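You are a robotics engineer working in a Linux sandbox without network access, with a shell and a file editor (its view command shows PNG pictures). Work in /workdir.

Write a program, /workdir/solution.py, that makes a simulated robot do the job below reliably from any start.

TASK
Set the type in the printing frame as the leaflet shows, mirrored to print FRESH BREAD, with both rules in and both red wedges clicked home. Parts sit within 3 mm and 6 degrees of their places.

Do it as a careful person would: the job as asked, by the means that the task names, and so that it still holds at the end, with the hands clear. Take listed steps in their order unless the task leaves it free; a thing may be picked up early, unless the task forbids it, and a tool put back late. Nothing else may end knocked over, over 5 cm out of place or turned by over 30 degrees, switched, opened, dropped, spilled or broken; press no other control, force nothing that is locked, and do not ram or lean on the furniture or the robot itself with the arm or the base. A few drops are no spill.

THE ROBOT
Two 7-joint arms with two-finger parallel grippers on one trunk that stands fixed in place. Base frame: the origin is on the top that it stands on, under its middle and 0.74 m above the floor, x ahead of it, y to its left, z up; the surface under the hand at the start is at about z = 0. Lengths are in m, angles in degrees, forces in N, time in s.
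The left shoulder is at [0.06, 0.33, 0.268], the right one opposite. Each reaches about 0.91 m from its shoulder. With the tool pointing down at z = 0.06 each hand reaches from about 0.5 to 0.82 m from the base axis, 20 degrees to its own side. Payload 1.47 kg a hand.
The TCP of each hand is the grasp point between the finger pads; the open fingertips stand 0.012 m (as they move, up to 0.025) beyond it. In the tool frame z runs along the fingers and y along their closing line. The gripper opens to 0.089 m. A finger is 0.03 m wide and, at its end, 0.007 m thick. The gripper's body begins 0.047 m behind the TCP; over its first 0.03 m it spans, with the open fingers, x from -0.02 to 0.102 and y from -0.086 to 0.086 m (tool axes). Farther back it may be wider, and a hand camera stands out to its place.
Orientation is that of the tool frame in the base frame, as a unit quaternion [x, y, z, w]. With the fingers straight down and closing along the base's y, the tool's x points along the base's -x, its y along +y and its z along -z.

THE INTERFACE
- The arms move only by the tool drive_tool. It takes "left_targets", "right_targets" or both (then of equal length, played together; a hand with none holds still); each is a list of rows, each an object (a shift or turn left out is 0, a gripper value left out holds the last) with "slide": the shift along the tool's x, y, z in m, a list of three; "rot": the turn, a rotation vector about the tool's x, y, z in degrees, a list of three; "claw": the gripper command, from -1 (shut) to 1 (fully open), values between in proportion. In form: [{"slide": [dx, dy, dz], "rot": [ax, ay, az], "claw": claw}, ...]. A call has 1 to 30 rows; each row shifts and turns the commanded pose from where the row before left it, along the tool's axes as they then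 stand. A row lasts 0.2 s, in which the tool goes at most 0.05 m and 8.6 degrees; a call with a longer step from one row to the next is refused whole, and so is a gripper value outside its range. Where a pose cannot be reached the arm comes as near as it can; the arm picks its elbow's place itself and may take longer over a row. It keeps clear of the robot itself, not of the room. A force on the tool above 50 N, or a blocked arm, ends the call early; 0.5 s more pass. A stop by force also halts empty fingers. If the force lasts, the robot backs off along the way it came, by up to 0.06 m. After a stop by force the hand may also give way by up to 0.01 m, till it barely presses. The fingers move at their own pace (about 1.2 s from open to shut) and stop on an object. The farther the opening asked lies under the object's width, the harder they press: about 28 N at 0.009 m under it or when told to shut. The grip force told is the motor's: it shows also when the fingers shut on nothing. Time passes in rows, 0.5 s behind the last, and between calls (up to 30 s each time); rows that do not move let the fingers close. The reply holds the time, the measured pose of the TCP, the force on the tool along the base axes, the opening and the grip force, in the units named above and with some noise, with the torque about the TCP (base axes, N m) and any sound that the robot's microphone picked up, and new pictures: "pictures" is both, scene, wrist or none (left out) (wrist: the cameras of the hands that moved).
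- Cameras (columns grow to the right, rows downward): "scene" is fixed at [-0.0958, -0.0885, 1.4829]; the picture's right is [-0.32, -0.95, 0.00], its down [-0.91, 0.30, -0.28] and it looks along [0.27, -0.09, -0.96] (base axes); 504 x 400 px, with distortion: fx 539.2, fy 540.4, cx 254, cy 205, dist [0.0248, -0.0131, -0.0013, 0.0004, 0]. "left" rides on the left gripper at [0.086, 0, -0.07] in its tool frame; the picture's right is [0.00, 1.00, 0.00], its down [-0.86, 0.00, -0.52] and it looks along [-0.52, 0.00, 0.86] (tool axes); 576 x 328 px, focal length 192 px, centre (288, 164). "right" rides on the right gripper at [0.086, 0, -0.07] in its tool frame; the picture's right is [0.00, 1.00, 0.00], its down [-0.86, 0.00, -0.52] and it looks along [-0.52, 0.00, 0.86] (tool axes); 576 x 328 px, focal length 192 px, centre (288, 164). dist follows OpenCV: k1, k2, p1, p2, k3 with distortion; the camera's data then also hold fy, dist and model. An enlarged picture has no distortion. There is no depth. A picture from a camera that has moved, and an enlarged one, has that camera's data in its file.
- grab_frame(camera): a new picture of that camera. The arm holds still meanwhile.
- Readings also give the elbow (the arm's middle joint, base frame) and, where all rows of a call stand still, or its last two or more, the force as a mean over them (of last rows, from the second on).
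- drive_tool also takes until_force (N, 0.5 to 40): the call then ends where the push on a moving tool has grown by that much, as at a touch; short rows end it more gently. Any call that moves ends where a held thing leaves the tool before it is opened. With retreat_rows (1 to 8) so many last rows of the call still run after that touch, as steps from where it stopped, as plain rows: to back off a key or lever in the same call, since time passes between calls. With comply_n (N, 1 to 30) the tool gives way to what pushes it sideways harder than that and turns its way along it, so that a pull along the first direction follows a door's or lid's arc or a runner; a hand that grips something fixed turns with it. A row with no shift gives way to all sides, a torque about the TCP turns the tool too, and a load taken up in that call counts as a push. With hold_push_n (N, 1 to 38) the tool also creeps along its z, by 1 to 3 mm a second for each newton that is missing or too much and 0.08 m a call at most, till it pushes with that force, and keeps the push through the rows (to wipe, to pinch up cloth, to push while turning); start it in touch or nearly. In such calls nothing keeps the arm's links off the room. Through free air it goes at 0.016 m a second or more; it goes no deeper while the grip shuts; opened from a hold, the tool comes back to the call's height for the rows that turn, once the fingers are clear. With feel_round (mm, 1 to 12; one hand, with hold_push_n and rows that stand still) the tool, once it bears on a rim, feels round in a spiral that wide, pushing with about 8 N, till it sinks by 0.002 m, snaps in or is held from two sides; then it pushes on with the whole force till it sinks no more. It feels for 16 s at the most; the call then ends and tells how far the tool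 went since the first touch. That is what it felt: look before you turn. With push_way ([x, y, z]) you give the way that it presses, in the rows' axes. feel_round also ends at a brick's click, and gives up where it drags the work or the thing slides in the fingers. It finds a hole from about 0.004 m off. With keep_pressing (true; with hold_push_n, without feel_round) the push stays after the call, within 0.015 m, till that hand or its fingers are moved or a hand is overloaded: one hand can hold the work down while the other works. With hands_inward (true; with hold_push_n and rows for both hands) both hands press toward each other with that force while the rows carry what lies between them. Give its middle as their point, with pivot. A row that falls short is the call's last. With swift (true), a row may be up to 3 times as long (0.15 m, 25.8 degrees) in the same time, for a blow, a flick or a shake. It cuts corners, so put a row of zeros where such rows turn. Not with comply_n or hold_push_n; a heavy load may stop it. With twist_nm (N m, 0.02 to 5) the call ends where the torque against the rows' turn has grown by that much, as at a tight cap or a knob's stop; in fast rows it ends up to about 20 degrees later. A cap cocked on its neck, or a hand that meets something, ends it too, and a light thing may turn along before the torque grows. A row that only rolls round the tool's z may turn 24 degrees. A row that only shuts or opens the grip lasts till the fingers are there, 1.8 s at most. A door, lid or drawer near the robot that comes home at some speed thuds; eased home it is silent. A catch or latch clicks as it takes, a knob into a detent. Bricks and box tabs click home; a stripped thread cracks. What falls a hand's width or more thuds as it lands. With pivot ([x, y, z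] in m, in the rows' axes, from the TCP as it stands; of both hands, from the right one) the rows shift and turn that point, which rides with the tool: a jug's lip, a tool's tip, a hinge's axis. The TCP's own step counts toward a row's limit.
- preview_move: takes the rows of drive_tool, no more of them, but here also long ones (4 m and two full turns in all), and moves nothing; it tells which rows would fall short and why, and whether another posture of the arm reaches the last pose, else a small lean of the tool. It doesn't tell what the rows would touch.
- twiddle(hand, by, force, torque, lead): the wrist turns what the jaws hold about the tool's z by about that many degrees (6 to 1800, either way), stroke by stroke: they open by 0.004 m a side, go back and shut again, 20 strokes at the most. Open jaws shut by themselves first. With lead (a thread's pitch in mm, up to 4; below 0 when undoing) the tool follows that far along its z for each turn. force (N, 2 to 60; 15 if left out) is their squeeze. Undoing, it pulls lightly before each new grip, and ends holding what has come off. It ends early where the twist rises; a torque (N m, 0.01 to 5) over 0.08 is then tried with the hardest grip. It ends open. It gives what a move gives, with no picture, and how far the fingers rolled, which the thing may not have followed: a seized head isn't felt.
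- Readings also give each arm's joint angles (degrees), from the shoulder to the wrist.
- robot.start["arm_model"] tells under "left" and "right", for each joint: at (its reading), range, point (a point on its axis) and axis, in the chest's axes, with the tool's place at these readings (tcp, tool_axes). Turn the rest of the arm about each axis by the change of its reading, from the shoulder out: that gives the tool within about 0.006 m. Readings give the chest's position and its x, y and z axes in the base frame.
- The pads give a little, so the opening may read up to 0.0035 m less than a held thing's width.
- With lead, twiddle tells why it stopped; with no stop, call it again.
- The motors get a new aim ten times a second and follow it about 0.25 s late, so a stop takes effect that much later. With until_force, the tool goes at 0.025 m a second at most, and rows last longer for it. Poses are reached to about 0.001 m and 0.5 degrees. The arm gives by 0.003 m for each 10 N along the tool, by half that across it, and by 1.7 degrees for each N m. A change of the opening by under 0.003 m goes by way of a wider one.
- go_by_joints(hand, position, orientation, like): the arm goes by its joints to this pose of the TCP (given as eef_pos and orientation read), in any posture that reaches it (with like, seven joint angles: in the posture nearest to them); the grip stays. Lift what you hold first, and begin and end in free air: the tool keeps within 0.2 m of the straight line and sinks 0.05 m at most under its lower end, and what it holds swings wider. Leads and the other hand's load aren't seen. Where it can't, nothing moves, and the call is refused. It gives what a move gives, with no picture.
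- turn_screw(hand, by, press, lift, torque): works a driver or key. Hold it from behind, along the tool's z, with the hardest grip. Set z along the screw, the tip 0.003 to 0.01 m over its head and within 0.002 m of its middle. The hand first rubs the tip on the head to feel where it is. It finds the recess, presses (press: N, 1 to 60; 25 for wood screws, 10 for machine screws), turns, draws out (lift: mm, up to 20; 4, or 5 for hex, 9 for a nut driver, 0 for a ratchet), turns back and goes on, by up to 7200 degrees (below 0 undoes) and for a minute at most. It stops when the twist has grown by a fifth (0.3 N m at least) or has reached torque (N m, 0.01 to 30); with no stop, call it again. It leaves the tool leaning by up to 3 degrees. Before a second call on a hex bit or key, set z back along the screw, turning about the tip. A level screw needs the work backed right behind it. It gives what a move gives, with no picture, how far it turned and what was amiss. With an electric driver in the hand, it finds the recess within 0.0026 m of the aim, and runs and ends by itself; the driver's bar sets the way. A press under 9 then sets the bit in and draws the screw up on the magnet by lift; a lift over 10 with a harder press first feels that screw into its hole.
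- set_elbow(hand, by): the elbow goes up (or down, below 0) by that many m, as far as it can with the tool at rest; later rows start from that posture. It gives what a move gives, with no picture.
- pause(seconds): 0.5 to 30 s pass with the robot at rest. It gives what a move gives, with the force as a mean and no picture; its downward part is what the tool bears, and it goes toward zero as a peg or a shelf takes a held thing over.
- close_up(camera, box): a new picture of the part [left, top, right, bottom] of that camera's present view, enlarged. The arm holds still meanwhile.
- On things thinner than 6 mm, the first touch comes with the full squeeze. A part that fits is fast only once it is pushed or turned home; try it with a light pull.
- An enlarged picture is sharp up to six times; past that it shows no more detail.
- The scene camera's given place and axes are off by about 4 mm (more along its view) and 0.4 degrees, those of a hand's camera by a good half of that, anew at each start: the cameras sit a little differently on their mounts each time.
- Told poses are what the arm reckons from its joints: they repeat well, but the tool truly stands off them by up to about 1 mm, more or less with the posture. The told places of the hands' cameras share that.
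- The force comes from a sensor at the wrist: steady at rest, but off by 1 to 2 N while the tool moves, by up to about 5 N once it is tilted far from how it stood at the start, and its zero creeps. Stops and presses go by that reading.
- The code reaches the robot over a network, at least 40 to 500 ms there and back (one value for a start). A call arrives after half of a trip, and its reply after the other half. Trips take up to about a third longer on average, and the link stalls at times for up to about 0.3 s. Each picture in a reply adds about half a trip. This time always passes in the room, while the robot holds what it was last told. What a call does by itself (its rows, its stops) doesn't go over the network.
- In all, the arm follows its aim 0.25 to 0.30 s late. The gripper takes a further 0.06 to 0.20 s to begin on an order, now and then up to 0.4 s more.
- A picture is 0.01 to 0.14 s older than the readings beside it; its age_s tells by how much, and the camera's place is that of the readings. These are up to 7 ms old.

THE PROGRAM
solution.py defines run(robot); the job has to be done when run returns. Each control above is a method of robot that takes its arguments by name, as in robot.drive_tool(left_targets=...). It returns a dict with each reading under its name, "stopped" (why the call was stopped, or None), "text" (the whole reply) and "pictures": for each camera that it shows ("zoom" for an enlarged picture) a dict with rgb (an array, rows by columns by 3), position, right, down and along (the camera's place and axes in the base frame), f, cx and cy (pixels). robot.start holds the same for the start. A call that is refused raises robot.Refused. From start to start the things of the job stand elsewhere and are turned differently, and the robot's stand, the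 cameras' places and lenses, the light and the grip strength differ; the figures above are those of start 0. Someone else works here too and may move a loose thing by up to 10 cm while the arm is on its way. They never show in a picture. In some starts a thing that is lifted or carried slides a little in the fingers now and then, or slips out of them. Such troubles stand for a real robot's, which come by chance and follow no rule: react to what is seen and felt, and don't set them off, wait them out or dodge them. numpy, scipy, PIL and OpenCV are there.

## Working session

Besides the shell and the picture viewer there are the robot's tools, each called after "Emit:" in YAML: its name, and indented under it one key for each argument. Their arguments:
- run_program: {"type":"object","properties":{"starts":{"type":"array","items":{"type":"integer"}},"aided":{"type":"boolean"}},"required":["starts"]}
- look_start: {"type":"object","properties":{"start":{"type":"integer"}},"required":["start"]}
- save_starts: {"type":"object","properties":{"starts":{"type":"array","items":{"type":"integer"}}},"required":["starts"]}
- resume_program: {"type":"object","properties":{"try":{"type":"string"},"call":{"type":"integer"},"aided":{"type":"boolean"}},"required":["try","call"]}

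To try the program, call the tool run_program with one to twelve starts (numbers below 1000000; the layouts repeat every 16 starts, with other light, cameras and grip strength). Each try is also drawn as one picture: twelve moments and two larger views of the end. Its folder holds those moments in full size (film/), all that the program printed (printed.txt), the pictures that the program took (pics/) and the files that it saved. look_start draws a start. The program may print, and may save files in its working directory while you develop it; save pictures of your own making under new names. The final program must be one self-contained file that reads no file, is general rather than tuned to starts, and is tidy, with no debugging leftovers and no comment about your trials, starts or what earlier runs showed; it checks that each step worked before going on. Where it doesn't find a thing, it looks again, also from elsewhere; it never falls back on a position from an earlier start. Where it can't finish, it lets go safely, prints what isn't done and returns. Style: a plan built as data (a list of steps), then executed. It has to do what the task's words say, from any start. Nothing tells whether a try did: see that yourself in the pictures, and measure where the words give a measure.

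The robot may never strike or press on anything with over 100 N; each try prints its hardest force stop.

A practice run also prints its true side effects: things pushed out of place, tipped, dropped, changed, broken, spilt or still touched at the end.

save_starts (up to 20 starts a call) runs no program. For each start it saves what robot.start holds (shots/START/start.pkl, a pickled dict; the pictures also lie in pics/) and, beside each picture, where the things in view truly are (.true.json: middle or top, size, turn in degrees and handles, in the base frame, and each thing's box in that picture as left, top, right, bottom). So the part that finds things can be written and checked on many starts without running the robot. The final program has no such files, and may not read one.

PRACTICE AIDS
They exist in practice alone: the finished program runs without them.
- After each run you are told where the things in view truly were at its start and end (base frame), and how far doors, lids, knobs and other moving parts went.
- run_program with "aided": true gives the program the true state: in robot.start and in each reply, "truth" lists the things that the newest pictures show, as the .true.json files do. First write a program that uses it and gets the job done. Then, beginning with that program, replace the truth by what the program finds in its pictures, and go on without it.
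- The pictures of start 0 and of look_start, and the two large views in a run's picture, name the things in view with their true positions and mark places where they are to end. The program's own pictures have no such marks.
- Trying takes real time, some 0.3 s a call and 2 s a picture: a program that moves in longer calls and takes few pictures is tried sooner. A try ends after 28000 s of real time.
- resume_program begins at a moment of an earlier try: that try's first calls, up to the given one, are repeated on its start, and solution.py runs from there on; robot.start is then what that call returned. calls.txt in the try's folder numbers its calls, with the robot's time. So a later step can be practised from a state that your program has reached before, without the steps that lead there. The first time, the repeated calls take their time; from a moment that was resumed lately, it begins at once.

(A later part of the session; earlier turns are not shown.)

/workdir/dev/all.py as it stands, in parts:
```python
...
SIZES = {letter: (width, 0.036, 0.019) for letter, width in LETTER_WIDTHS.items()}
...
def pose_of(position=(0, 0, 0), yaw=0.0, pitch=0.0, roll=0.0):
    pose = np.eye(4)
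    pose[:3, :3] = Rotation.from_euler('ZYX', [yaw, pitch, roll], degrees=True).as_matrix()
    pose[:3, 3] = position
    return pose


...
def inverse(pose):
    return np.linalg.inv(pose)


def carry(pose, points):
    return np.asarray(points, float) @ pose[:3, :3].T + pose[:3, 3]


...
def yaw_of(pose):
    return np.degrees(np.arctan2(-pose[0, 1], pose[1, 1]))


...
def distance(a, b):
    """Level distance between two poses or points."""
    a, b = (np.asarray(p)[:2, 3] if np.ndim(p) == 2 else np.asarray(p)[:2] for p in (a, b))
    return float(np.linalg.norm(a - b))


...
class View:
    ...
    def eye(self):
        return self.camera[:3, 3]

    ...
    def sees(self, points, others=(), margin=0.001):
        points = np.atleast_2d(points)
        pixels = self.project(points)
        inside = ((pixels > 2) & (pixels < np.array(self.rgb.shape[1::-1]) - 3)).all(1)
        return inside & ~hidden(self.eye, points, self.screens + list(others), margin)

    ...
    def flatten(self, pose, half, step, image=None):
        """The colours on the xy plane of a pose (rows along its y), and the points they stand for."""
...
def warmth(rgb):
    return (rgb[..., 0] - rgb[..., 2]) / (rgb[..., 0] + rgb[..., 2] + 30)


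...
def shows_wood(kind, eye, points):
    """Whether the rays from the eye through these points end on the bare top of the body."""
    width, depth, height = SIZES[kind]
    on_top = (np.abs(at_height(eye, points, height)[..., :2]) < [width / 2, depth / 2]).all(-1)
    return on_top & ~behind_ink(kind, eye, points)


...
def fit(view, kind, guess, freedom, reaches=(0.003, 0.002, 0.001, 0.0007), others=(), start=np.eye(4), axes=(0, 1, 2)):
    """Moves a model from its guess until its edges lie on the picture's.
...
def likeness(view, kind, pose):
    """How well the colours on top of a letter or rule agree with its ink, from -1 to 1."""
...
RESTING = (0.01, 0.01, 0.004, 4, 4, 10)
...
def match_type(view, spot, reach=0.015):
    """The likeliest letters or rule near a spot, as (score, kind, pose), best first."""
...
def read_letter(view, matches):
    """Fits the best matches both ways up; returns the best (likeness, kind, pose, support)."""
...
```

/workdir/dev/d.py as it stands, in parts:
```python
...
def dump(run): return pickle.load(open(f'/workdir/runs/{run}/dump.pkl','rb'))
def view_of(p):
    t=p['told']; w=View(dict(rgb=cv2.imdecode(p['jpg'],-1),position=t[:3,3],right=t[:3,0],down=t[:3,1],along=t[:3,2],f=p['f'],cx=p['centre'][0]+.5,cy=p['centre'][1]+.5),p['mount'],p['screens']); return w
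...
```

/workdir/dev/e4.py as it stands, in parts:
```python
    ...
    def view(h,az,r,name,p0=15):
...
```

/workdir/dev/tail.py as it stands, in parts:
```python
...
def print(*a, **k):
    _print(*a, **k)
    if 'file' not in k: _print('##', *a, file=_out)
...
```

View /tmp/a.png

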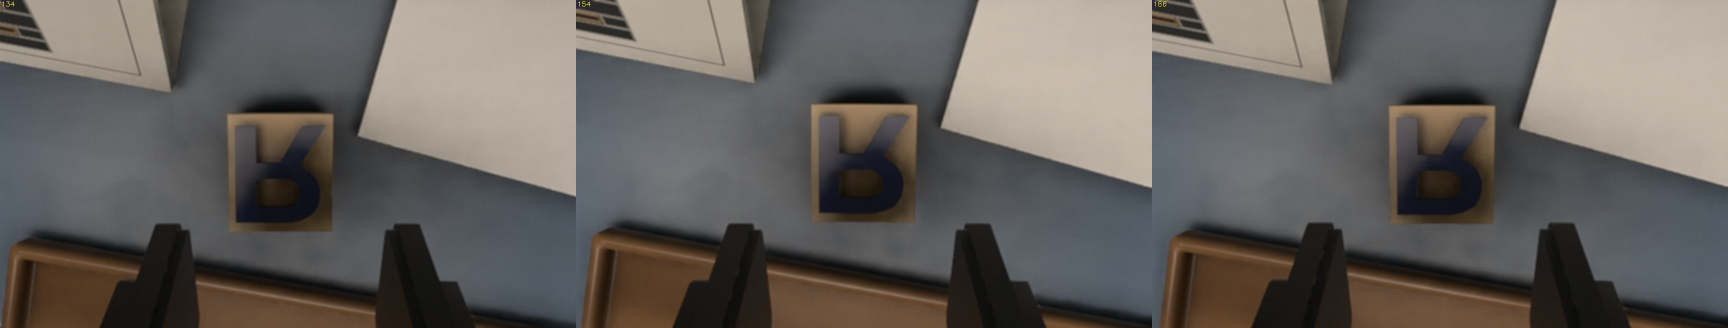

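```bash
cd /workdir/dev; cat > t70.py <<'E'
from d import *
D=dump('032_start233')
for n in (134,154,166):
    w=view_of(D['pics'][n]); spot=np.array([0.4746,-0.3377,0])
    m=match_type(w,spot); print([(round(s,2),k,round(yaw_of(p))) for s,k,p in m])
    like,kind,pose,sup=read_letter(w,m); print(like,kind,sup,pose[:3,3]*1000)
    width, depth, height = SIZES[kind]
    rgb, points = w.flatten(pose @ pose_of((0, 0, height)), (width / 2 - 0.001, depth / 2 - 0.001), 0.0005)
    wood = shows_wood(kind, carry(inverse(pose), w.eye), carry(inverse(pose), points))
    wood = cv2.GaussianBlur(wood.astype(np.float32), (0, 0), 1.0).ravel()
    for name,ch in dict(a=rgb[...,0]-.7*rgb[...,2],b=rgb[...,0]-rgb[...,2],c=warmth(rgb)).items(): print(name,np.corrcoef(wood,ch.ravel())[0,1])
E
python3 t70.py; ls ../runs | tail -40; grep -c "no longer" ../runs/03[0-2]*/log.txt
```

```text
[(0.85, 'R', 98), (0.76, 'P', 105), (0.61, 'F', 105), (0.61, 'B', 105), (0.58, 'H', -75), (0.56, 'E', -75), (0.55, 'S', -75), (0.47, 'A', 38), (0.46, 'D', 105)]
0.7999121348921876 R 0.9690721649484536 [ 474.3  -337.95   -0.29]
a 0.7999121348921876
b 0.9161024336011874
c 0.9362950794642293
[(0.85, 'R', 98), (0.77, 'P', 98), (0.63, 'B', 105), (0.62, 'F', 105), (0.6, 'H', -75), (0.55, 'E', -75), (0.54, 'S', -75), (0.46, 'D', 98)]
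0.7976354533991493 R 0.9743589743589743 [ 474.39 -337.77   -0.06]
a 0.7976354533991493
b 0.9117457310375883
c 0.9352022197848774
[(0.86, 'R', 98), (0.77, 'P', 98), (0.62, 'F', 105), (0.61, 'B', 105), (0.59, 'H', -75), (0.56, 'S', -75), (0.55, 'E', -75), (0.46, 'A', 38), (0.46, 'D', 105)]
0.8021904467646828 R 1.0 [ 474.44 -337.69   -0.48]
a 0.8021904467646828
b 0.9145499707484134
c 0.9364811619477218
025_start175
027_start162
028_start162
029_start162
030_start200
030_start201
030_start202
030_start203
030_start204
030_start205
030_start206
030_start207
030_start208
030_start209
030_start210
030_start211
031_start212
031_start213
031_start214
031_start215
031_start216
031_start217
031_start218
031_start219
031_start220
031_start221
031_start222
031_start223
032_start224
032_start225
032_start226
032_start227
032_start228
032_start229
032_start230
032_start231
032_start232
032_start233
032_start234
032_start235
../runs/030_start200/log.txt:0
../runs/030_start201/log.txt:1
../runs/030_start202/log.txt:0
../runs/030_start203/log.txt:0
../runs/030_start204/log.txt:1
../runs/030_start205/log.txt:1
../runs/030_start206/log.txt:0
../runs/030_start207/log.txt:0
../runs/030_start208/log.txt:0
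../runs/030_start209/log.txt:2
../runs/030_start210/log.txt:0
../runs/030_start211/log.txt:0
../runs/031_start212/log.txt:0
../runs/031_start213/log.txt:0
../runs/031_start214/log.txt:0
../runs/031_start215/log.txt:1
../runs/031_start216/log.txt:0
../runs/031_start217/log.txt:0
../runs/031_start218/log.txt:0
../runs/031_start219/log.txt:1
../runs/031_start220/log.txt:1
../runs/031_start221/log.txt:0
../runs/031_start222/log.txt:0
../runs/031_start223/log.txt:1
../runs/032_start224/log.txt:0
../runs/032_start225/log.txt:1
../runs/032_start226/log.txt:1
../runs/032_start227/log.txt:1
../runs/032_start228/log.txt:0
../runs/032_start229/log.txt:0
../runs/032_start230/log.txt:1
../runs/032_start231/log.txt:1
../runs/032_start232/log.txt:0
../runs/032_start233/log.txt:16
../runs/032_start234/log.txt:1
../runs/032_start235/log.txt:1
```

```bash
cd /workdir/dev; cat > t71.py <<'E'
from d import *
import all as A, sys
def chans(view, kind, pose):
    width, depth, height = SIZES[kind]
    rgb, points = view.flatten(pose @ pose_of((0, 0, height)), (width / 2 - 0.001, depth / 2 - 0.001), 0.0005)
    seen = view.sees(points.reshape(-1, 3), margin=-0.0005)
    wood = shows_wood(kind, carry(inverse(pose), view.eye), carry(inverse(pose), points))
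    wood = cv2.GaussianBlur(wood.astype(np.float32), (0, 0), 1.0).ravel()[seen]
    if seen.mean()<0.6 or wood.std()<0.05: return np.zeros(3)
    return np.array([np.corrcoef(wood,ch.ravel()[seen])[0,1] for ch in (rgb[...,0]-.7*rgb[...,2],rgb[...,0]-rgb[...,2],warmth(rgb))])
for run in sys.argv[1:]:
    D=dump(run)
    for n,p in enumerate(D['pics']):
        if p['who'][1]!='identify': continue
        w=view_of(p)
        ray=w.camera[:3,:3]@np.r_[(np.array([288,164])-w.centre)/w.f,1]
        spot=w.eye+ray*((0.012-w.eye[2])/ray[2]); spot[2]=0
        m=match_type(w,spot)
        if distance(m[0][2],spot)>0.008: m=match_type(w,m[0][2][:3,3])
        R=[]
        for score,kind,guess in m[:3]:
            if kind!='rule' and score>max(0.4,m[0][0]-0.15):
                pose,sup=fit(w,kind,guess,RESTING); R.append((kind,sup,chans(w,kind,pose),likeness(w,kind,pose)))
        if R:
            R.sort(key=lambda r:-r[2].max())
            print(run,n,'h%.2f'%w.eye[2],' | '.join('%s sup%.2f %s %.2f'%r for r in R),flush=True)
E
(timeout 500 python3 t71.py 032_start233 032_start225 032_start226 032_start227 032_start230 030_start209 > /tmp/o1.txt &
timeout 500 python3 t71.py 032_start231 032_start234 032_start235 031_start215 031_start219 031_start220 031_start223 > /tmp/o2.txt; wait); cat /tmp/o1.txt /tmp/o2.txt > /tmp/o.txt; wc -l /tmp/o.txt
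python3 - <<'E'
import re,numpy as np
rows=[]
for l in open('/tmp/o.txt'):
    parts=re.findall(r'(\w) sup([\d.]+) \[([^\]]*)\] (-?[\d.]+)',l)
    R=[(k,float(s),np.array(c.split(),float),float(x)) for k,s,c,x in parts]
    rows.append((l,R))
print('accepted by max but not by old:')
for l,R in rows:
    if R[0][2].max()>0.8 and R[0][3]<=0.86: print(l.strip())
print('rank differs:')
for l,R in rows:
    if R[0][2].max()>0.86 and max(R,key=lambda r:r[3])[0]!=R[0][0]: print(l.strip())
M=np.array([np.r_[R[0][2],R[0][2]-R[1][2]] for l,R in rows if len(R)>1 and R[0][2].max()>0.86])
print(np.percentile(M,[0,1,5,50],axis=0).round(2))
E
```

```text
610 /tmp/o.txt
accepted by max but not by old:
032_start233 101 h0.15 R sup0.96 [0.85 0.9  0.94] 0.85
032_start233 134 h0.18 R sup0.97 [0.8  0.92 0.94] 0.80 | P sup0.49 [0.7  0.76 0.77] 0.70
032_start233 154 h0.18 R sup0.97 [0.8  0.91 0.94] 0.80 | P sup0.56 [0.74 0.78 0.79] 0.74
032_start233 166 h0.18 R sup1.00 [0.8  0.91 0.94] 0.80 | P sup0.49 [0.73 0.78 0.78] 0.73
032_start233 180 h0.18 R sup0.97 [0.8  0.92 0.94] 0.80 | P sup0.47 [0.74 0.78 0.79] 0.74 | F sup0.67 [0.58 0.66 0.67] 0.58
032_start233 196 h0.18 R sup0.99 [0.79 0.91 0.93] 0.79 | P sup0.59 [0.73 0.78 0.79] 0.73
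032_start233 210 h0.18 R sup0.97 [0.79 0.91 0.94] 0.79 | P sup0.41 [0.71 0.77 0.78] 0.71
032_start233 224 h0.18 R sup0.97 [0.8  0.92 0.94] 0.80 | P sup0.50 [0.73 0.78 0.79] 0.73
032_start233 238 h0.18 R sup0.99 [0.8  0.91 0.94] 0.80 | P sup0.47 [0.73 0.78 0.78] 0.73
032_start233 254 h0.18 R sup0.99 [0.81 0.91 0.94] 0.81 | P sup0.49 [0.74 0.78 0.79] 0.74
032_start233 270 h0.18 R sup0.97 [0.8  0.91 0.94] 0.80 | P sup0.47 [0.72 0.77 0.77] 0.72
032_start233 286 h0.18 R sup1.00 [0.81 0.92 0.94] 0.81 | P sup0.46 [0.72 0.77 0.77] 0.72
032_start233 298 h0.18 R sup0.98 [0.79 0.91 0.93] 0.79 | P sup0.50 [0.73 0.78 0.79] 0.73
032_start233 312 h0.18 R sup0.99 [0.81 0.92 0.94] 0.81 | P sup0.56 [0.74 0.78 0.79] 0.74
032_start233 328 h0.18 R sup1.00 [0.8  0.91 0.94] 0.80 | P sup0.49 [0.73 0.78 0.79] 0.73
rank differs:
[[ 0.79  0.91  0.78  0.05  0.05 -0.01]
 [ 0.79  0.91  0.81  0.06  0.07  0.02]
 [ 0.8   0.91  0.87  0.07  0.11  0.08]
 [ 0.97  0.97  0.94  0.18  0.17  0.17]]
```

```bash
cd /workdir/runs; grep -c feel_round 02[345]_*/log.txt 03*/log.txt | grep -v ":0"; for f in $(grep -l feel_round 025_*/log.txt 03*/log.txt); do echo "=== $f"; cut -c1-330 $f | grep -B5 -A3 feel_round | grep -v "fit sight_frame" | head -24; done | head -220
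```

```text
023_start132/log.txt:2
023_start134/log.txt:3
023_start135/log.txt:1
023_start137/log.txt:3
023_start138/log.txt:2
023_start139/log.txt:2
023_start140/log.txt:1
024_start147/log.txt:1
025_start160/log.txt:1
025_start161/log.txt:2
025_start163/log.txt:3
025_start164/log.txt:1
025_start166/log.txt:1
025_start170/log.txt:1
025_start175/log.txt:1
030_start202/log.txt:1
030_start205/log.txt:1
030_start209/log.txt:1
031_start212/log.txt:1
031_start214/log.txt:1
031_start219/log.txt:2
031_start220/log.txt:1
032_start224/log.txt:1
032_start225/log.txt:6
032_start228/log.txt:1
=== 025_start160/log.txt
    fit sight_load E pic 102 [-0.53  0.03 -0.51] [-0.01  0.63 -0.05] sup 0.87
    drive 4 {'until_force': 6} <0.2822 -0.2032 0.0598 y-89.6 t179.4> F [-0.1, -0.8, -0.1] w 0.036  
    settle [-0.11  0.31  0.38] [-0.27  0.08 -0.04] 2.3s
    drive 9 {'until_force': 8} <0.2836 -0.2034 0.0541 y-89.6 t179.4> F [-0.3, -0.9, -0.2] w 0.036 row 6 (right hand): TOUCH 
    drive 3 {'hold_push_n': 8, 'feel_round': 2.5} <0.2824 -0.2043 0.0448 y-90.0 t179.4> F [-0.5, -0.8, 0.4] w 0.036 row 3 (right hand): it sank and bears again, or is held from two sides ['the right tool went since the first touch: [-0.001, -0.0009, -0.0091]']
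    drive 3 {'until_force': 5} <0.2829 -0.2068 0.0480 y-90.0 t179.4> F [0.0, -0.4, -0.3] w 0.036  
    drive 7 {'until_force': 4} <0.2826 -0.2073 0.0449 y-90.0 t179.4> F [0.2, -0.4, 0.3] w 0.036 row 5 (right hand): TOUCH 
  < insert  -> Part(E <0.2826 -0.2094 0.0080 y-90.0 t0.0>)
=== 025_start161/log.txt
    fit sight_load R pic 133 [-1.16 -0.96  0.2 ] [-0.1   1.05  0.02] sup 0.98
    drive 4 {'until_force': 6} <0.2349 0.1146 0.0594 y-90.2 t178.7> F [-0.1, 0.2, 0.2] w 0.0359  
    settle [ 0.26 -0.   -0.89] [ 0.21 -0.17  0.19] 0.0s
    drive 10 {'until_force': 8} <0.2342 0.1154 0.0539 y-89.8 t179.0> F [-1.1, 0.7, 0.7] w 0.0359 row 10 (right hand): TOUCH 
    drive 3 {'hold_push_n': 8, 'feel_round': 2.5} <0.2337 0.1138 0.0447 y-90.5 t178.7> F [-0.9, -0.6, 1.9] w 0.0359 row 3 (right hand): it sank and bears again, or is held from two sides ['the right tool went since the first touch: [-0.0007, -0.0011, -0.0093]']
    drive 4 {'until_force': 5} <0.2338 0.1110 0.0471 y-90.5 t178.7> F [-0.6, 0.3, 0.1] w 0.0359  
    drive 7 {'until_force': 4} <0.2337 0.1112 0.0447 y-90.5 t178.7> F [-0.5, -0.1, 1.0] w 0.0359 row 5 (right hand): TOUCH 
  < insert  -> Part(R <0.2327 0.1109 0.0085 y-90.5 t0.3>)
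--
    fit sight_load wedge pic 159 [-1.48  0.88 -0.19] [-0.03 -0.3   0.14] sup 0.67
    drive 4 {'until_force': 6} <0.2333 0.2350 0.0670 y89.8 t179.7> F [0.6, -0.3, -0.3] w 0.0359  ["left hand out of reach, approached as far as the arm can: row 4 (row 4: the arm would meet the robot's body; short by 0.003 m and 0.0 degrees)"]
    settle [ 0.07  0.05 -6.5 ] [0.07 0.08 0.3 ] 6.1s
    drive 15 {'until_force': 8} <0.2333 0.2350 0.0671 y89.8 t179.7> F [0.6, -0.4, -0.1] w 0.0359  
    drive 3 {'hold_push_n': 8, 'feel_round': 2.5} <0.2330 0.2352 0.0651 y89.8 t179.8> F [0.5, -0.5, -0.1] w 0.0359  ["left hand out of reach, approached as far as the arm can: row 1, 2, 3 (row 1: the arm would meet the robot's body; short by 0.0 m and 0.0 degrees)"]
    fit sight_load wedge pic 161 [ 0.59  0.15 -0.18] [ 0.02 -0.09 -0.03] sup 0.44
    drive 4 {'until_force': 6} <0.2333 0.2357 0.0623 y90.0 t179.6> F [0.4, -0.6, 0.5] w 0.0359  
=== 025_start163/log.txt
    fit sight_load F pic 240 [-0.32 -1.61  0.69] [-0.25  0.76 -0.12] sup 0.96
    drive 4 {'until_force': 6} <0.3375 0.1381 0.0590 y-90.0 t178.9> F [0.2, -0.3, -0.1] w 0.0359  
    settle [ 0.56 -0.37 -0.08] [-0.13 -0.12 -0.  ] 1.0s
    drive 10 {'until_force': 8} <0.3379 0.1385 0.0536 y-90.0 t178.9> F [-0.8, -0.1, 0.3] w 0.0359 row 9 (right hand): TOUCH 
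    drive 3 {'hold_push_n': 8, 'feel_round': 2.5} <0.3374 0.1373 0.0443 y-90.2 t179.5> F [-0.1, 0.2, 0.5] w 0.0359 row 3 (right hand): it sank and bears again, or is held from two sides ['the right tool went since the first touch: [-0.0006, -0.0011, -0.0092]']
    drive 4 {'until_force': 5} <0.3375 0.1341 0.0471 y-90.2 t179.5> F [-0.1, 1.4, -0.8] w 0.0359  
    drive 7 {'until_force': 4} <0.3373 0.1341 0.0443 y-90.1 t179.5> F [-0.1, 0.7, 0.5] w 0.0359 row 4 (right hand): TOUCH 
  < insert  -> Part(F <0.3358 0.1309 0.0086 y-90.2 t0.4>)
--
    drive 2 {} <0.3835 0.1922 0.0681 y90.2 t179.3> F [-0.8, 2.4, 3.1] w 0.0121 row 2 (left hand): the force on the tool passed its limit at 58 N (the readings are from after the stop) ['stops so far: 1, the hardest at 58 N']
    drive 2 {} <0.3837 0.1923 0.0677 y90.2 t179.3> F [-4.3, 2.3, 19.1] w 0.0121  ['stops so far: 1, the hardest at 58 N']
    drive 2 {} <0.3841 0.1923 0.0675 y90.3 t179.3> F [-5.9, 1.6, 32.8] w 0.0121  ['stops so far: 1, the hardest at 58 N']
    settle [ 1.86 -3.75 -9.83] [ 0.72 -0.06 -0.27] 7.5s
    drive 18 {'until_force': 4} <0.3842 0.1924 0.0680 y90.3 t179.3> F [-1.4, 2.8, 4.6] w 0.0121 row 3 (left hand): TOUCH ['stops so far: 1, the hardest at 58 N']
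    drive 3 {'hold_push_n': 8, 'feel_round': 2.5} <0.3826 0.1922 0.0679 y91.1 t179.0> F [0.5, 0.4, 7.9] w 0.0121  ['the left tool went since the first touch: [-0.0017, -0.0001, 0.0002]', 'stops so far: 1, the hardest at 58 N']
    drive 4 {} <0.3806 0.1939 0.0884 y90.2 t179.5> F [-0.1, 2.4, 0.4] w 0.0121  ['stops so far: 1, the hardest at 58 N']
    fit sight_load rule pic 1424 [-1.34  0.43  3.3 ] [-0.02  7.12 -0.07] sup 0.54
--
    drive 1 {} <0.3812 0.1926 0.0598 y89.9 t179.4> F [-0.6, 2.6, 0.7] w 0.0121  ['stops so far: 1, the hardest at 58 N']
    drive 1 {} <0.3812 0.1937 0.0587 y89.9 t179.4> F [-0.2, 2.7, 0.8] w 0.0121  ['stops so far: 1, the hardest at 58 N']
    drive 1 {} <0.3811 0.1936 0.0586 y89.9 t179.4> F [-0.3, 2.6, 0.6] w 0.0121  ['stops so far: 1, the hardest at 58 N']
    settle [-0.39 -0.17  0.14] [0.13 0.18 0.12] 4.1s
    drive 10 {'until_force': 4} <0.3810 0.1935 0.0551 y89.9 t179.4> F [-0.6, 2.4, 1.3] w 0.0121 row 6 (left hand): TOUCH ['stops so far: 1, the hardest at 58 N']
    drive 3 {'hold_push_n': 8, 'feel_round': 2.5} <0.3805 0.1929 0.0459 y90.3 t179.4> F [-0.3, 2.9, 1.5] w 0.0121 row 3 (left hand): it sank and bears again, or is held from two sides ['the left tool went since the first touch: [-0.0005, -0.0003, -0.009]', 'stops so far: 1, the hardest at 58 N']
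=== 025_start164/log.txt
    fit sight_load rule pic 169 [-0.14  0.27  0.18] [-0.02  0.26  0.01] sup 0.76
    drive 4 {'until_force': 6} <0.2409 -0.0065 0.0602 y-90.4 t179.6> F [-0.6, -0.2, 0.0] w 0.012  
    settle [0.04 0.18 0.12] [-0.13 -0.13 -0.25] 1.3s
    drive 10 {'until_force': 4} <0.2408 -0.0050 0.0540 y-89.9 t179.6> F [-1.3, -0.5, -0.7] w 0.012 row 7 (right hand): TOUCH 
    drive 3 {'hold_push_n': 8, 'feel_round': 2.5} <0.2399 -0.0066 0.0444 y-91.1 t178.8> F [7.4, -3.9, 9.8] w 0.0124  ['the right tool went since the first touch: [-0.0011, -0.0021, -0.0011]']
    drive 7 {'until_force': 4} <0.2399 -0.0066 0.0445 y-91.0 t178.8> F [-0.1, -0.7, 1.0] w 0.012 row 2 (right hand): TOUCH 
  < insert  -> Part(rule <0.2410 -0.0063 0.0077 y-91.0 t1.3>)
=== 025_start166/log.txt
    fit sight_load rule pic 149 [-1.96  1.89 -5.07] [-0.52  0.1   0.04] sup 0.75
    drive 4 {'until_force': 6} <0.3781 -0.0570 0.0663 y89.9 t179.4> F [-0.9, 0.2, -0.7] w 0.0081  
    settle [ 0.24 -0.4   0.37] [-0.04  0.32  0.1 ] 2.8s
    drive 9 {'until_force': 4} <0.3775 -0.0567 0.0624 y90.2 t179.5> F [0.4, 0.4, -0.1] w 0.0077 row 5 (left hand): TOUCH 
    drive 3 {'hold_push_n': 8, 'feel_round': 2.5} <0.3755 -0.0588 0.0556 y90.0 t179.1> F [-0.7, 0.5, 0.3] w 0.0 row 3 (left hand): the held thing left the tool ['the left tool went since the first touch: [-0.0024, -0.0026, 0.0022]']
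## Trouble with the rule in the far slot: the rule slipped out of the fingers.
    straighten left [-158.8, 64.6, 135.4, 133.6, -50.7, 88.9, 44.5] -> [-80.6, -38.5, 19.3, 137.8, 15.8, 64.5, -13.6] 3.9s None
> find_parts ([ 0.38 -0.06  0.06]) t=633 cpu=40 sw [19, 7]
=== 025_start170/log.txt
    fit sight_load E pic 143 [-0.97 -0.13 -0.2 ] [-0.17 -0.18  0.01] sup 0.91
    drive 4 {'until_force': 6} <0.2831 0.0960 0.0592 y89.7 t179.4> F [-0.4, -0.3, -0.3] w 0.036  
    settle [-0.06 -0.18 -0.59] [0.42 0.08 0.43] 0.0s
    drive 10 {'until_force': 8} <0.2834 0.0956 0.0538 y89.7 t179.4> F [-0.5, -0.4, 0.2] w 0.036 row 7 (left hand): TOUCH 
    drive 3 {'hold_push_n': 8, 'feel_round': 2.5} <0.2825 0.0969 0.0445 y89.8 t179.7> F [0.1, 0.0, 0.7] w 0.036 row 3 (left hand): it sank and bears again, or is held from two sides ['the left tool went since the first touch: [-0.0009, 0.0014, -0.0093]']
    drive 5 {'until_force': 5} <0.2823 0.0924 0.0475 y90.0 t179.7> F [1.6, 0.9, -0.2] w 0.036  
    drive 7 {'until_force': 4} <0.2826 0.0924 0.0443 y89.8 t179.7> F [-0.6, -0.2, 0.7] w 0.036 row 5 (left hand): TOUCH 
  < insert  -> Part(E <0.2824 0.0910 0.0077 y-90.2 t0.5>)
=== 025_start175/log.txt
    fit sight_load E pic 103 [-0.51 -0.54 -0.37] [-0.11 -0.15 -0.14] sup 0.99
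    drive 4 {'until_force': 6} <0.2375 -0.1043 0.0598 y90.0 t179.7> F [0.2, 0.1, 0.1] w 0.036  
    settle [-0.03 -0.13 -0.06] [ 0.28  0.27 -0.3 ] 1.2s
    drive 10 {'until_force': 8} <0.2378 -0.1036 0.0535 y90.0 t179.7> F [0.0, -0.1, 0.1] w 0.036 row 8 (right hand): TOUCH 
    drive 3 {'hold_push_n': 8, 'feel_round': 2.5} <0.2365 -0.1042 0.0445 y90.4 t178.8> F [-0.1, -0.5, 1.8] w 0.036 row 3 (right hand): it sank and bears again, or is held from two sides ['the right tool went since the first touch: [-0.0015, -0.0008, -0.0003]']
    drive 4 {'until_force': 5} <0.2365 -0.1076 0.0475 y90.5 t178.9> F [0.4, 1.0, 0.0] w 0.036  
    drive 7 {'until_force': 4} <0.2367 -0.1072 0.0443 y90.4 t178.9> F [0.2, 0.0, 1.0] w 0.036 row 5 (right hand): TOUCH 
  < insert  -> Part(E <0.2369 -0.1090 0.0075 y-89.7 t1.1>)
=== 030_start202/log.txt
    fit sight_load A pic 136 [2.34 0.45 0.3 ] [-0.    0.03 -0.48] sup 0.70
    drive 4 {'until_force': 6} <0.2832 0.1272 0.0587 y-89.6 t179.9> F [0.2, 0.2, -0.8] w 0.036  
    settle [ 0.61  0.21 -0.49] [ 0.13  0.12 -0.33] 0.0s
    drive 10 {'until_force': 8} <0.2838 0.1269 0.0534 y-89.6 t179.9> F [-0.7, 0.3, -0.4] w 0.036 row 8 (left hand): TOUCH 
    drive 3 {'hold_push_n': 8, 'feel_round': 2.5} <0.2830 0.1275 0.0445 y-89.4 t179.6> F [0.0, 0.2, -0.2] w 0.036 row 3 (left hand): it sank and bears again, or is held from two sides ['the left tool went since the first touch: [-0.0005, 0.0006, -0.0088]']
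    drive 5 {'until_force': 5} <0.2832 0.1226 0.0470 y-89.5 t179.5> F [0.1, 0.1, -1.3] w 0.036  
    drive 7 {'until_force': 4} <0.2833 0.1224 0.0442 y-89.5 t179.6> F [-0.1, 0.4, -0.3] w 0.036 row 5 (left hand): TOUCH 
  < insert  -> Part(A <0.2840 0.1202 0.0081 y-90.0 t0.4>)
=== 030_start205/log.txt
> insert (right, the rule in the far slot) t=627 cpu=41 sw [12, 74]
    fit sight_load rule pic 188 [-0.11  0.45  0.13] [-0.02 -0.03  0.01] sup 0.97
    drive 4 {'until_force': 6} <0.3804 -0.1056 0.0683 y-89.8 t179.8> F [-0.1, -0.2, 0.8] w 0.0119 row 3 (right hand): TOUCH 
    drive 18 {'until_force': 4} <0.3805 -0.1052 0.0681 y-89.8 t179.8> F [-0.3, -0.7, 1.2] w 0.0119 row 3 (right hand): TOUCH 
    drive 3 {'hold_push_n': 8, 'feel_round': 2.5} <0.3793 -0.1060 0.0445 y-90.0 t179.2> F [0.2, -0.6, 1.1] w 0.0119 row 3 (right hand): it sank and bears again, or is held from two sides ['the right tool went since the first touch: [-0.0013, -0.0008, -0.0229]']
    drive 7 {'until_force': 4} <0.3794 -0.1060 0.0445 y-90.0 t179.2> F [0.0, -0.3, 0.5] w 0.0119 row 3 (right hand): TOUCH 
  < insert  -> Part(rule <0.3801 -0.1054 0.0076 y-90.0 t0.8>)
=== 030_start209/log.txt
    fit sight_load wedge pic 179 [ 0.07  0.48 -0.46] [-0.06 -0.26 -0.03] sup 0.67
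    drive 4 {'until_force': 6} <0.2327 0.2359 0.0682 y90.5 t179.7> F [-0.3, 0.4, -0.4] w 0.0359  ["left hand out of reach, approached as far as the arm can: row 3 (row 3: the arm would meet the robot's body; short by 0.003 m and 0.0 degrees)"]
    settle [ 0.03 -0.31 -7.63] [ 0.15  0.2  -0.15] 8.9s
    drive 16 {'until_force': 8} <0.2327 0.2358 0.0683 y90.5 t179.7> F [-0.2, 0.5, -0.6] w 0.0359  
    drive 3 {'hold_push_n': 8, 'feel_round': 2.5} <0.2328 0.2359 0.0647 y90.5 t179.7> F [-0.4, 0.2, -0.6] w 0.0359  ["left hand out of reach, approached as far as the arm can: row 1, 2, 3 (row 1: the arm would meet the robot's body; short by 0.0 m and 0.0 degrees)"]
    fit sight_load wedge pic 181 [-0.04 -0.48 -0.32] [-0.16 -0.18  0.01] sup 0.56
    drive 4 {'until_force': 6} <0.2327 0.2354 0.0624 y90.5 t179.3> F [-0.3, 0.5, -0.4] w 0.0359  
=== 031_start212/log.txt
    fit sight_load D pic 153 [-0.05 -0.68  0.16] [-0.09 -0.71  0.19] sup 0.98
    drive 4 {'until_force': 6} <0.2833 0.0576 0.0596 y89.7 t179.0> F [-0.5, 1.0, 0.4] w 0.036  
    settle [ 0.03 -0.47  0.18] [-0.26 -0.21  0.19] 5.1s
    drive 10 {'until_force': 8} <0.2837 0.0579 0.0533 y89.7 t179.0> F [-0.5, 1.1, 0.1] w 0.036 row 7 (left hand): TOUCH 
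    drive 3 {'hold_push_n': 8, 'feel_round': 2.5} <0.2837 0.0613 0.0441 y91.0 t179.4> F [-2.0, 1.1, 5.7] w 0.036  ['the left tool went since the first touch: [-0.0002, 0.0038, -0.0004]']
    drive 7 {'until_force': 5} <0.2831 0.0548 0.0458 y91.5 t178.8> F [-0.4, 1.1, 0.3] w 0.036  
    drive 7 {'until_force': 4} <0.2833 0.0548 0.0446 y91.5 t178.9> F [-0.8, 1.4, 1.4] w 0.036 row 4 (left hand): TOUCH 
  < insert  -> Part(D <0.2824 0.0544 0.0083 y-88.4 t0.6>)
=== 031_start214/log.txt
    fit sight_load rule pic 147 [ 0.56 -0.59  0.87] [-0.04 -0.09  0.05] sup 0.88
    drive 4 {'until_force': 6} <0.2403 -0.0498 0.0605 y-90.2 t167.7> F [0.4, 0.1, 0.2] w 0.012  
    settle [ 0.28 -0.12 -0.21] [-0.22  0.11  0.15] 2.2s
    drive 10 {'until_force': 4} <0.2403 -0.0499 0.0538 y-90.1 t168.2> F [0.4, -0.3, 0.1] w 0.012 row 7 (right hand): TOUCH 
    drive 3 {'hold_push_n': 8, 'feel_round': 2.5} <0.2403 -0.0518 0.0468 y-91.0 t167.9> F [-10.1, 0.1, 7.9] w 0.0125  ['the right tool went since the first touch: [0.0002, -0.0019, 0.0001]']
    drive 7 {'until_force': 4} <0.2401 -0.0518 0.0468 y-90.8 t167.9> F [-0.5, 0.4, 1.6] w 0.012 row 3 (right hand): TOUCH 
  < insert  -> Part(rule <0.2392 -0.0576 0.0100 y-90.7 t0.4>)
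=== 031_start219/log.txt
    fit sight_load R pic 99 [-0.52 -0.53  1.29] [-0.11 -0.56  0.11] sup 0.90
    drive 4 {'until_force': 6} <0.3367 -0.2359 0.0586 y89.8 t179.8> F [-0.2, 0.1, 0.1] w 0.036  
    settle [ 0.03 -0.18 -0.29] [ 0.22  0.31 -0.09] 1.2s
    drive 10 {'until_force': 8} <0.3372 -0.2358 0.0533 y89.8 t179.8> F [-1.0, -0.1, 0.1] w 0.036 row 8 (right hand): TOUCH 
    drive 3 {'hold_push_n': 8, 'feel_round': 2.5} <0.3361 -0.2366 0.0444 y89.9 t179.8> F [0.9, 0.3, 0.9] w 0.036 row 3 (right hand): it sank and bears again, or is held from two sides ['the right tool went since the first touch: [-0.0012, -0.001, -0.009]']
    drive 3 {'until_force': 5} <0.3362 -0.2391 0.0460 y89.8 t179.7> F [-0.4, 0.5, 0.2] w 0.036  
    drive 7 {'until_force': 4} <0.3363 -0.2391 0.0443 y89.8 t179.8> F [0.0, 0.3, 0.3] w 0.036 row 4 (right hand): TOUCH 
  < insert  -> Part(R <0.3358 -0.2391 0.0092 y-90.1 t0.4>)
--
    fit sight_load rule pic 169 [1.44 0.61 0.72] [-0.06  0.59 -0.2 ] sup 0.65
    drive 4 {'until_force': 6} <0.2398 -0.2034 0.0602 y-90.2 t179.3> F [-0.2, -0.7, -0.2] w 0.0121  
    settle [-0.04  0.09  0.27] [ 0.03 -0.06  0.23] 2.4s
    drive 9 {'until_force': 4} <0.2399 -0.2034 0.0551 y-90.2 t179.4> F [-0.1, -0.3, 0.3] w 0.0121 row 5 (right hand): TOUCH 
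    drive 3 {'hold_push_n': 8, 'feel_round': 2.5} <0.2401 -0.2046 0.0447 y-90.3 t178.5> F [0.0, -0.2, 0.4] w 0.0121 row 3 (right hand): it sank and bears again, or is held from two sides ['the right tool went since the first touch: [-0.0001, -0.0007, -0.0083]']
    drive 7 {'until_force': 4} <0.2402 -0.2044 0.0447 y-90.3 t178.5> F [0.0, -0.3, 0.7] w 0.0121 row 2 (right hand): TOUCH 
  < insert  -> Part(rule <0.2407 -0.2068 0.0085 y-90.5 t0.9>)
=== 031_start220/log.txt
    fit sight_load B pic 123 [ 0.6   0.27 -0.58] [-0.04  0.53 -0.06] sup 0.87
    drive 4 {'until_force': 6} <0.2830 -0.0650 0.0600 y-89.8 t179.2> F [-0.1, 0.2, -0.2] w 0.036  
    settle [ 0.37  0.03 -0.76] [-0.34 -0.06 -0.05] 0.0s
    drive 10 {'until_force': 8} <0.2833 -0.0649 0.0540 y-89.8 t179.1> F [-0.1, 0.1, 0.0] w 0.036 row 7 (right hand): TOUCH 
    drive 3 {'hold_push_n': 8, 'feel_round': 2.5} <0.2819 -0.0688 0.0440 y-89.6 t179.1> F [4.1, 7.2, -0.9] w 0.036  ['the right tool went since the first touch: [-0.0017, -0.0037, -0.001]']
    drive 7 {'until_force': 4} <0.2820 -0.0686 0.0439 y-89.7 t179.1> F [1.0, 0.5, 0.4] w 0.036 row 2 (right hand): TOUCH 
  < insert  -> Part(B <0.2829 -0.0704 0.0069 y-89.7 t1.0>)
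=== 032_start224/log.txt
    fit sight_load B pic 96 [ 0.04 -0.48 -0.17] [-0.04  0.31 -0.06] sup 0.98
    drive 4 {'until_force': 6} <0.2823 -0.2656 0.0584 y-89.4 t179.6> F [-0.2, -0.1, 0.0] w 0.0359  
    settle [ 0.47  0.15 -0.3 ] [-0.25  0.16 -0.36] 0.0s
    drive 10 {'until_force': 8} <0.2829 -0.2653 0.0533 y-89.4 t179.6> F [-0.1, -0.1, 0.1] w 0.0359 row 9 (right hand): TOUCH 
    drive 3 {'hold_push_n': 8, 'feel_round': 2.5} <0.2832 -0.2649 0.0444 y-89.6 t179.7> F [-0.4, 0.2, 0.5] w 0.0359 row 3 (right hand): it sank and bears again, or is held from two sides ['the right tool went since the first touch: [0.0004, 0.0003, -0.0086]']
    drive 6 {'until_force': 5} <0.2833 -0.2696 0.0470 y-89.6 t179.5> F [-0.9, 2.9, 0.3] w 0.0359  
    drive 7 {'until_force': 4} <0.2831 -0.2694 0.0444 y-89.7 t179.7> F [-0.9, 0.2, 0.6] w 0.0359 row 5 (right hand): TOUCH 
  < insert  -> Part(B <0.2825 -0.2705 0.0078 y-89.7 t0.5>)
=== 032_start225/log.txt
    drive 2 {} <0.2326 0.2366 0.0675 y90.3 t179.7> F [0.1, 0.1, 0.4] w 0.0361  ['head pan, tilt: [6.5, 65.2]']
    drive 2 {} <0.2326 0.2366 0.0675 y90.3 t179.7> F [0.2, 0.0, 0.3] w 0.0361  ['head pan, tilt: [6.5, 65.2]']
    drive 2 {} <0.2326 0.2366 0.0675 y90.3 t179.7> F [0.1, 0.1, 0.4] w 0.0361  ['head pan, tilt: [6.5, 65.2]']
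    settle [-0.55  0.44 -7.18] [-0.35 -0.09 -0.17] 8.0s
    drive 16 {'until_force': 8} <0.2326 0.2366 0.0675 y90.3 t179.7> F [0.1, 0.2, 0.4] w 0.0361  ['head pan, tilt: [6.5, 65.2]']
    drive 3 {'hold_push_n': 8, 'feel_round': 2.5} <0.2330 0.2364 0.0663 y90.3 t179.7> F [0.3, 0.2, 0.4] w 0.0361  ["left hand out of reach, approached as far as the arm can: row 1, 2, 3 (row 1: the arm would meet the robot's body; short by 0.0 m and 0.0 degrees)", 'head pan, tilt: [6.5, 65.2]']
    drive 3 {} <0.2327 0.2367 0.0898 y90.3 t179.7> F [0.2, -0.1, 0.2] w 0.0361  ['head pan, tilt: [6.5, 65.2]']
    fit sight_load wedge pic 159 [ 0.02  0.13 -0.18] [ 0.01 -0.21  0.04] sup 1.00
--
    drive 2 {} <0.2332 0.2357 0.0679 y89.8 t179.5> F [0.3, 0.2, 0.5] w 0.0361  ['head pan, tilt: [6.5, 65.2]']
    drive 2 {} <0.2332 0.2357 0.0679 y89.8 t179.5> F [0.3, 0.4, 0.3] w 0.0361  ['head pan, tilt: [6.5, 65.2]']
    drive 2 {} <0.2332 0.2357 0.0679 y89.8 t179.5> F [0.3, 0.2, 0.3] w 0.0361  ['head pan, tilt: [6.5, 65.2]']
    settle [ 0.22 -0.32 -7.56] [0.25 0.05 0.28] 8.3s
    drive 16 {'until_force': 8} <0.2332 0.2357 0.0679 y89.8 t179.5> F [0.3, 0.2, 0.4] w 0.0361  ['head pan, tilt: [6.5, 65.2]']
    drive 3 {'hold_push_n': 8, 'feel_round': 2.5} <0.2364 0.2329 0.0639 y89.8 t179.5> F [0.2, 0.2, 0.3] w 0.0361  ["left hand out of reach, approached as far as the arm can: row 1, 2, 3 (row 1: the arm would meet the robot's body; short by 0.0 m and 0.0 degrees)", 'head pan, tilt: [6.5, 65.2]']
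    drive 3 {} <0.2331 0.2362 0.0847 y89.8 t179.7> F [0.3, 0.0, 0.1] w 0.0361  ['head pan, tilt: [6.5, 65.2]']
    fit sight_load wedge pic 161 [0.23 0.39 0.24] [-0.07 -0.15  0.04] sup 1.00
--
    drive 2 {} <0.2331 0.2362 0.0682 y90.4 t179.4> F [0.4, 0.3, 0.2] w 0.0361  ['head pan, tilt: [6.5, 65.2]']
    drive 2 {} <0.2331 0.2362 0.0682 y90.4 t179.4> F [0.4, 0.2, 0.1] w 0.0361  ['head pan, tilt: [6.5, 65.2]']
    drive 2 {} <0.2331 0.2362 0.0682 y90.4 t179.4> F [0.5, 0.3, 0.1] w 0.0361  ['head pan, tilt: [6.5, 65.2]']
    settle [-0.08 -0.4  -7.89] [ 0.26  0.13 -0.33] 8.1s
    drive 16 {'until_force': 8} <0.2331 0.2362 0.0682 y90.4 t179.4> F [0.4, 0.3, 0.1] w 0.0361  ['head pan, tilt: [6.5, 65.2]']
    drive 3 {'hold_push_n': 8, 'feel_round': 2.5} <0.2348 0.2336 0.0655 y90.3 t179.4> F [0.4, 0.4, 0.2] w 0.0361  ["left hand out of reach, approached as far as the arm can: row 1, 2, 3 (row 1: the arm would meet the robot's body; short by 0.0 m and 0.0 degrees)", 'head pan, tilt: [6.5, 65.2]']
=== 032_start228/log.txt
    fit sight_load B pic 130 [ 0.16 -0.71 -2.52] [-0.07  1.06 -0.08] sup 0.98
    drive 4 {'until_force': 6} <0.2847 -0.0654 0.0623 y-89.8 t178.9> F [0.5, 0.4, 0.1] w 0.036  
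    settle [ 0.27  0.08 -0.94] [ 0.08 -0.05 -0.03] 0.0s
    drive 10 {'until_force': 8} <0.2847 -0.0650 0.0562 y-89.8 t178.9> F [0.2, 0.3, 0.4] w 0.036 row 7 (right hand): TOUCH 
    drive 3 {'hold_push_n': 8, 'feel_round': 2.5} <0.2847 -0.0658 0.0447 y-90.2 t177.9> F [-1.6, -1.5, 5.1] w 0.036 row 3 (right hand): the force on the tool passed its limit at 69 N (the readings are from after the stop) ['the right tool went since the first touch: [-0.0001, -0.0009, -0.0113]', 'stops so far: 1, the hardest at 
    drive 3 {} <0.2846 -0.0662 0.0500 y-90.2 t177.9> F [-1.0, 0.5, -0.4] w 0.036  ['stops so far: 1, the hardest at 69 N']
    drive 4 {'until_force': 5} <0.2847 -0.0676 0.0502 y-90.2 t178.0> F [-2.9, 2.8, 0.2] w 0.036  ['stops so far: 1, the hardest at 69 N']
    drive 7 {'until_force': 4} <0.2845 -0.0674 0.0448 y-90.2 t178.1> F [-0.7, 1.8, 0.5] w 0.036 row 7 (right hand): TOUCH ['stops so far: 1, the hardest at 69 N']
```

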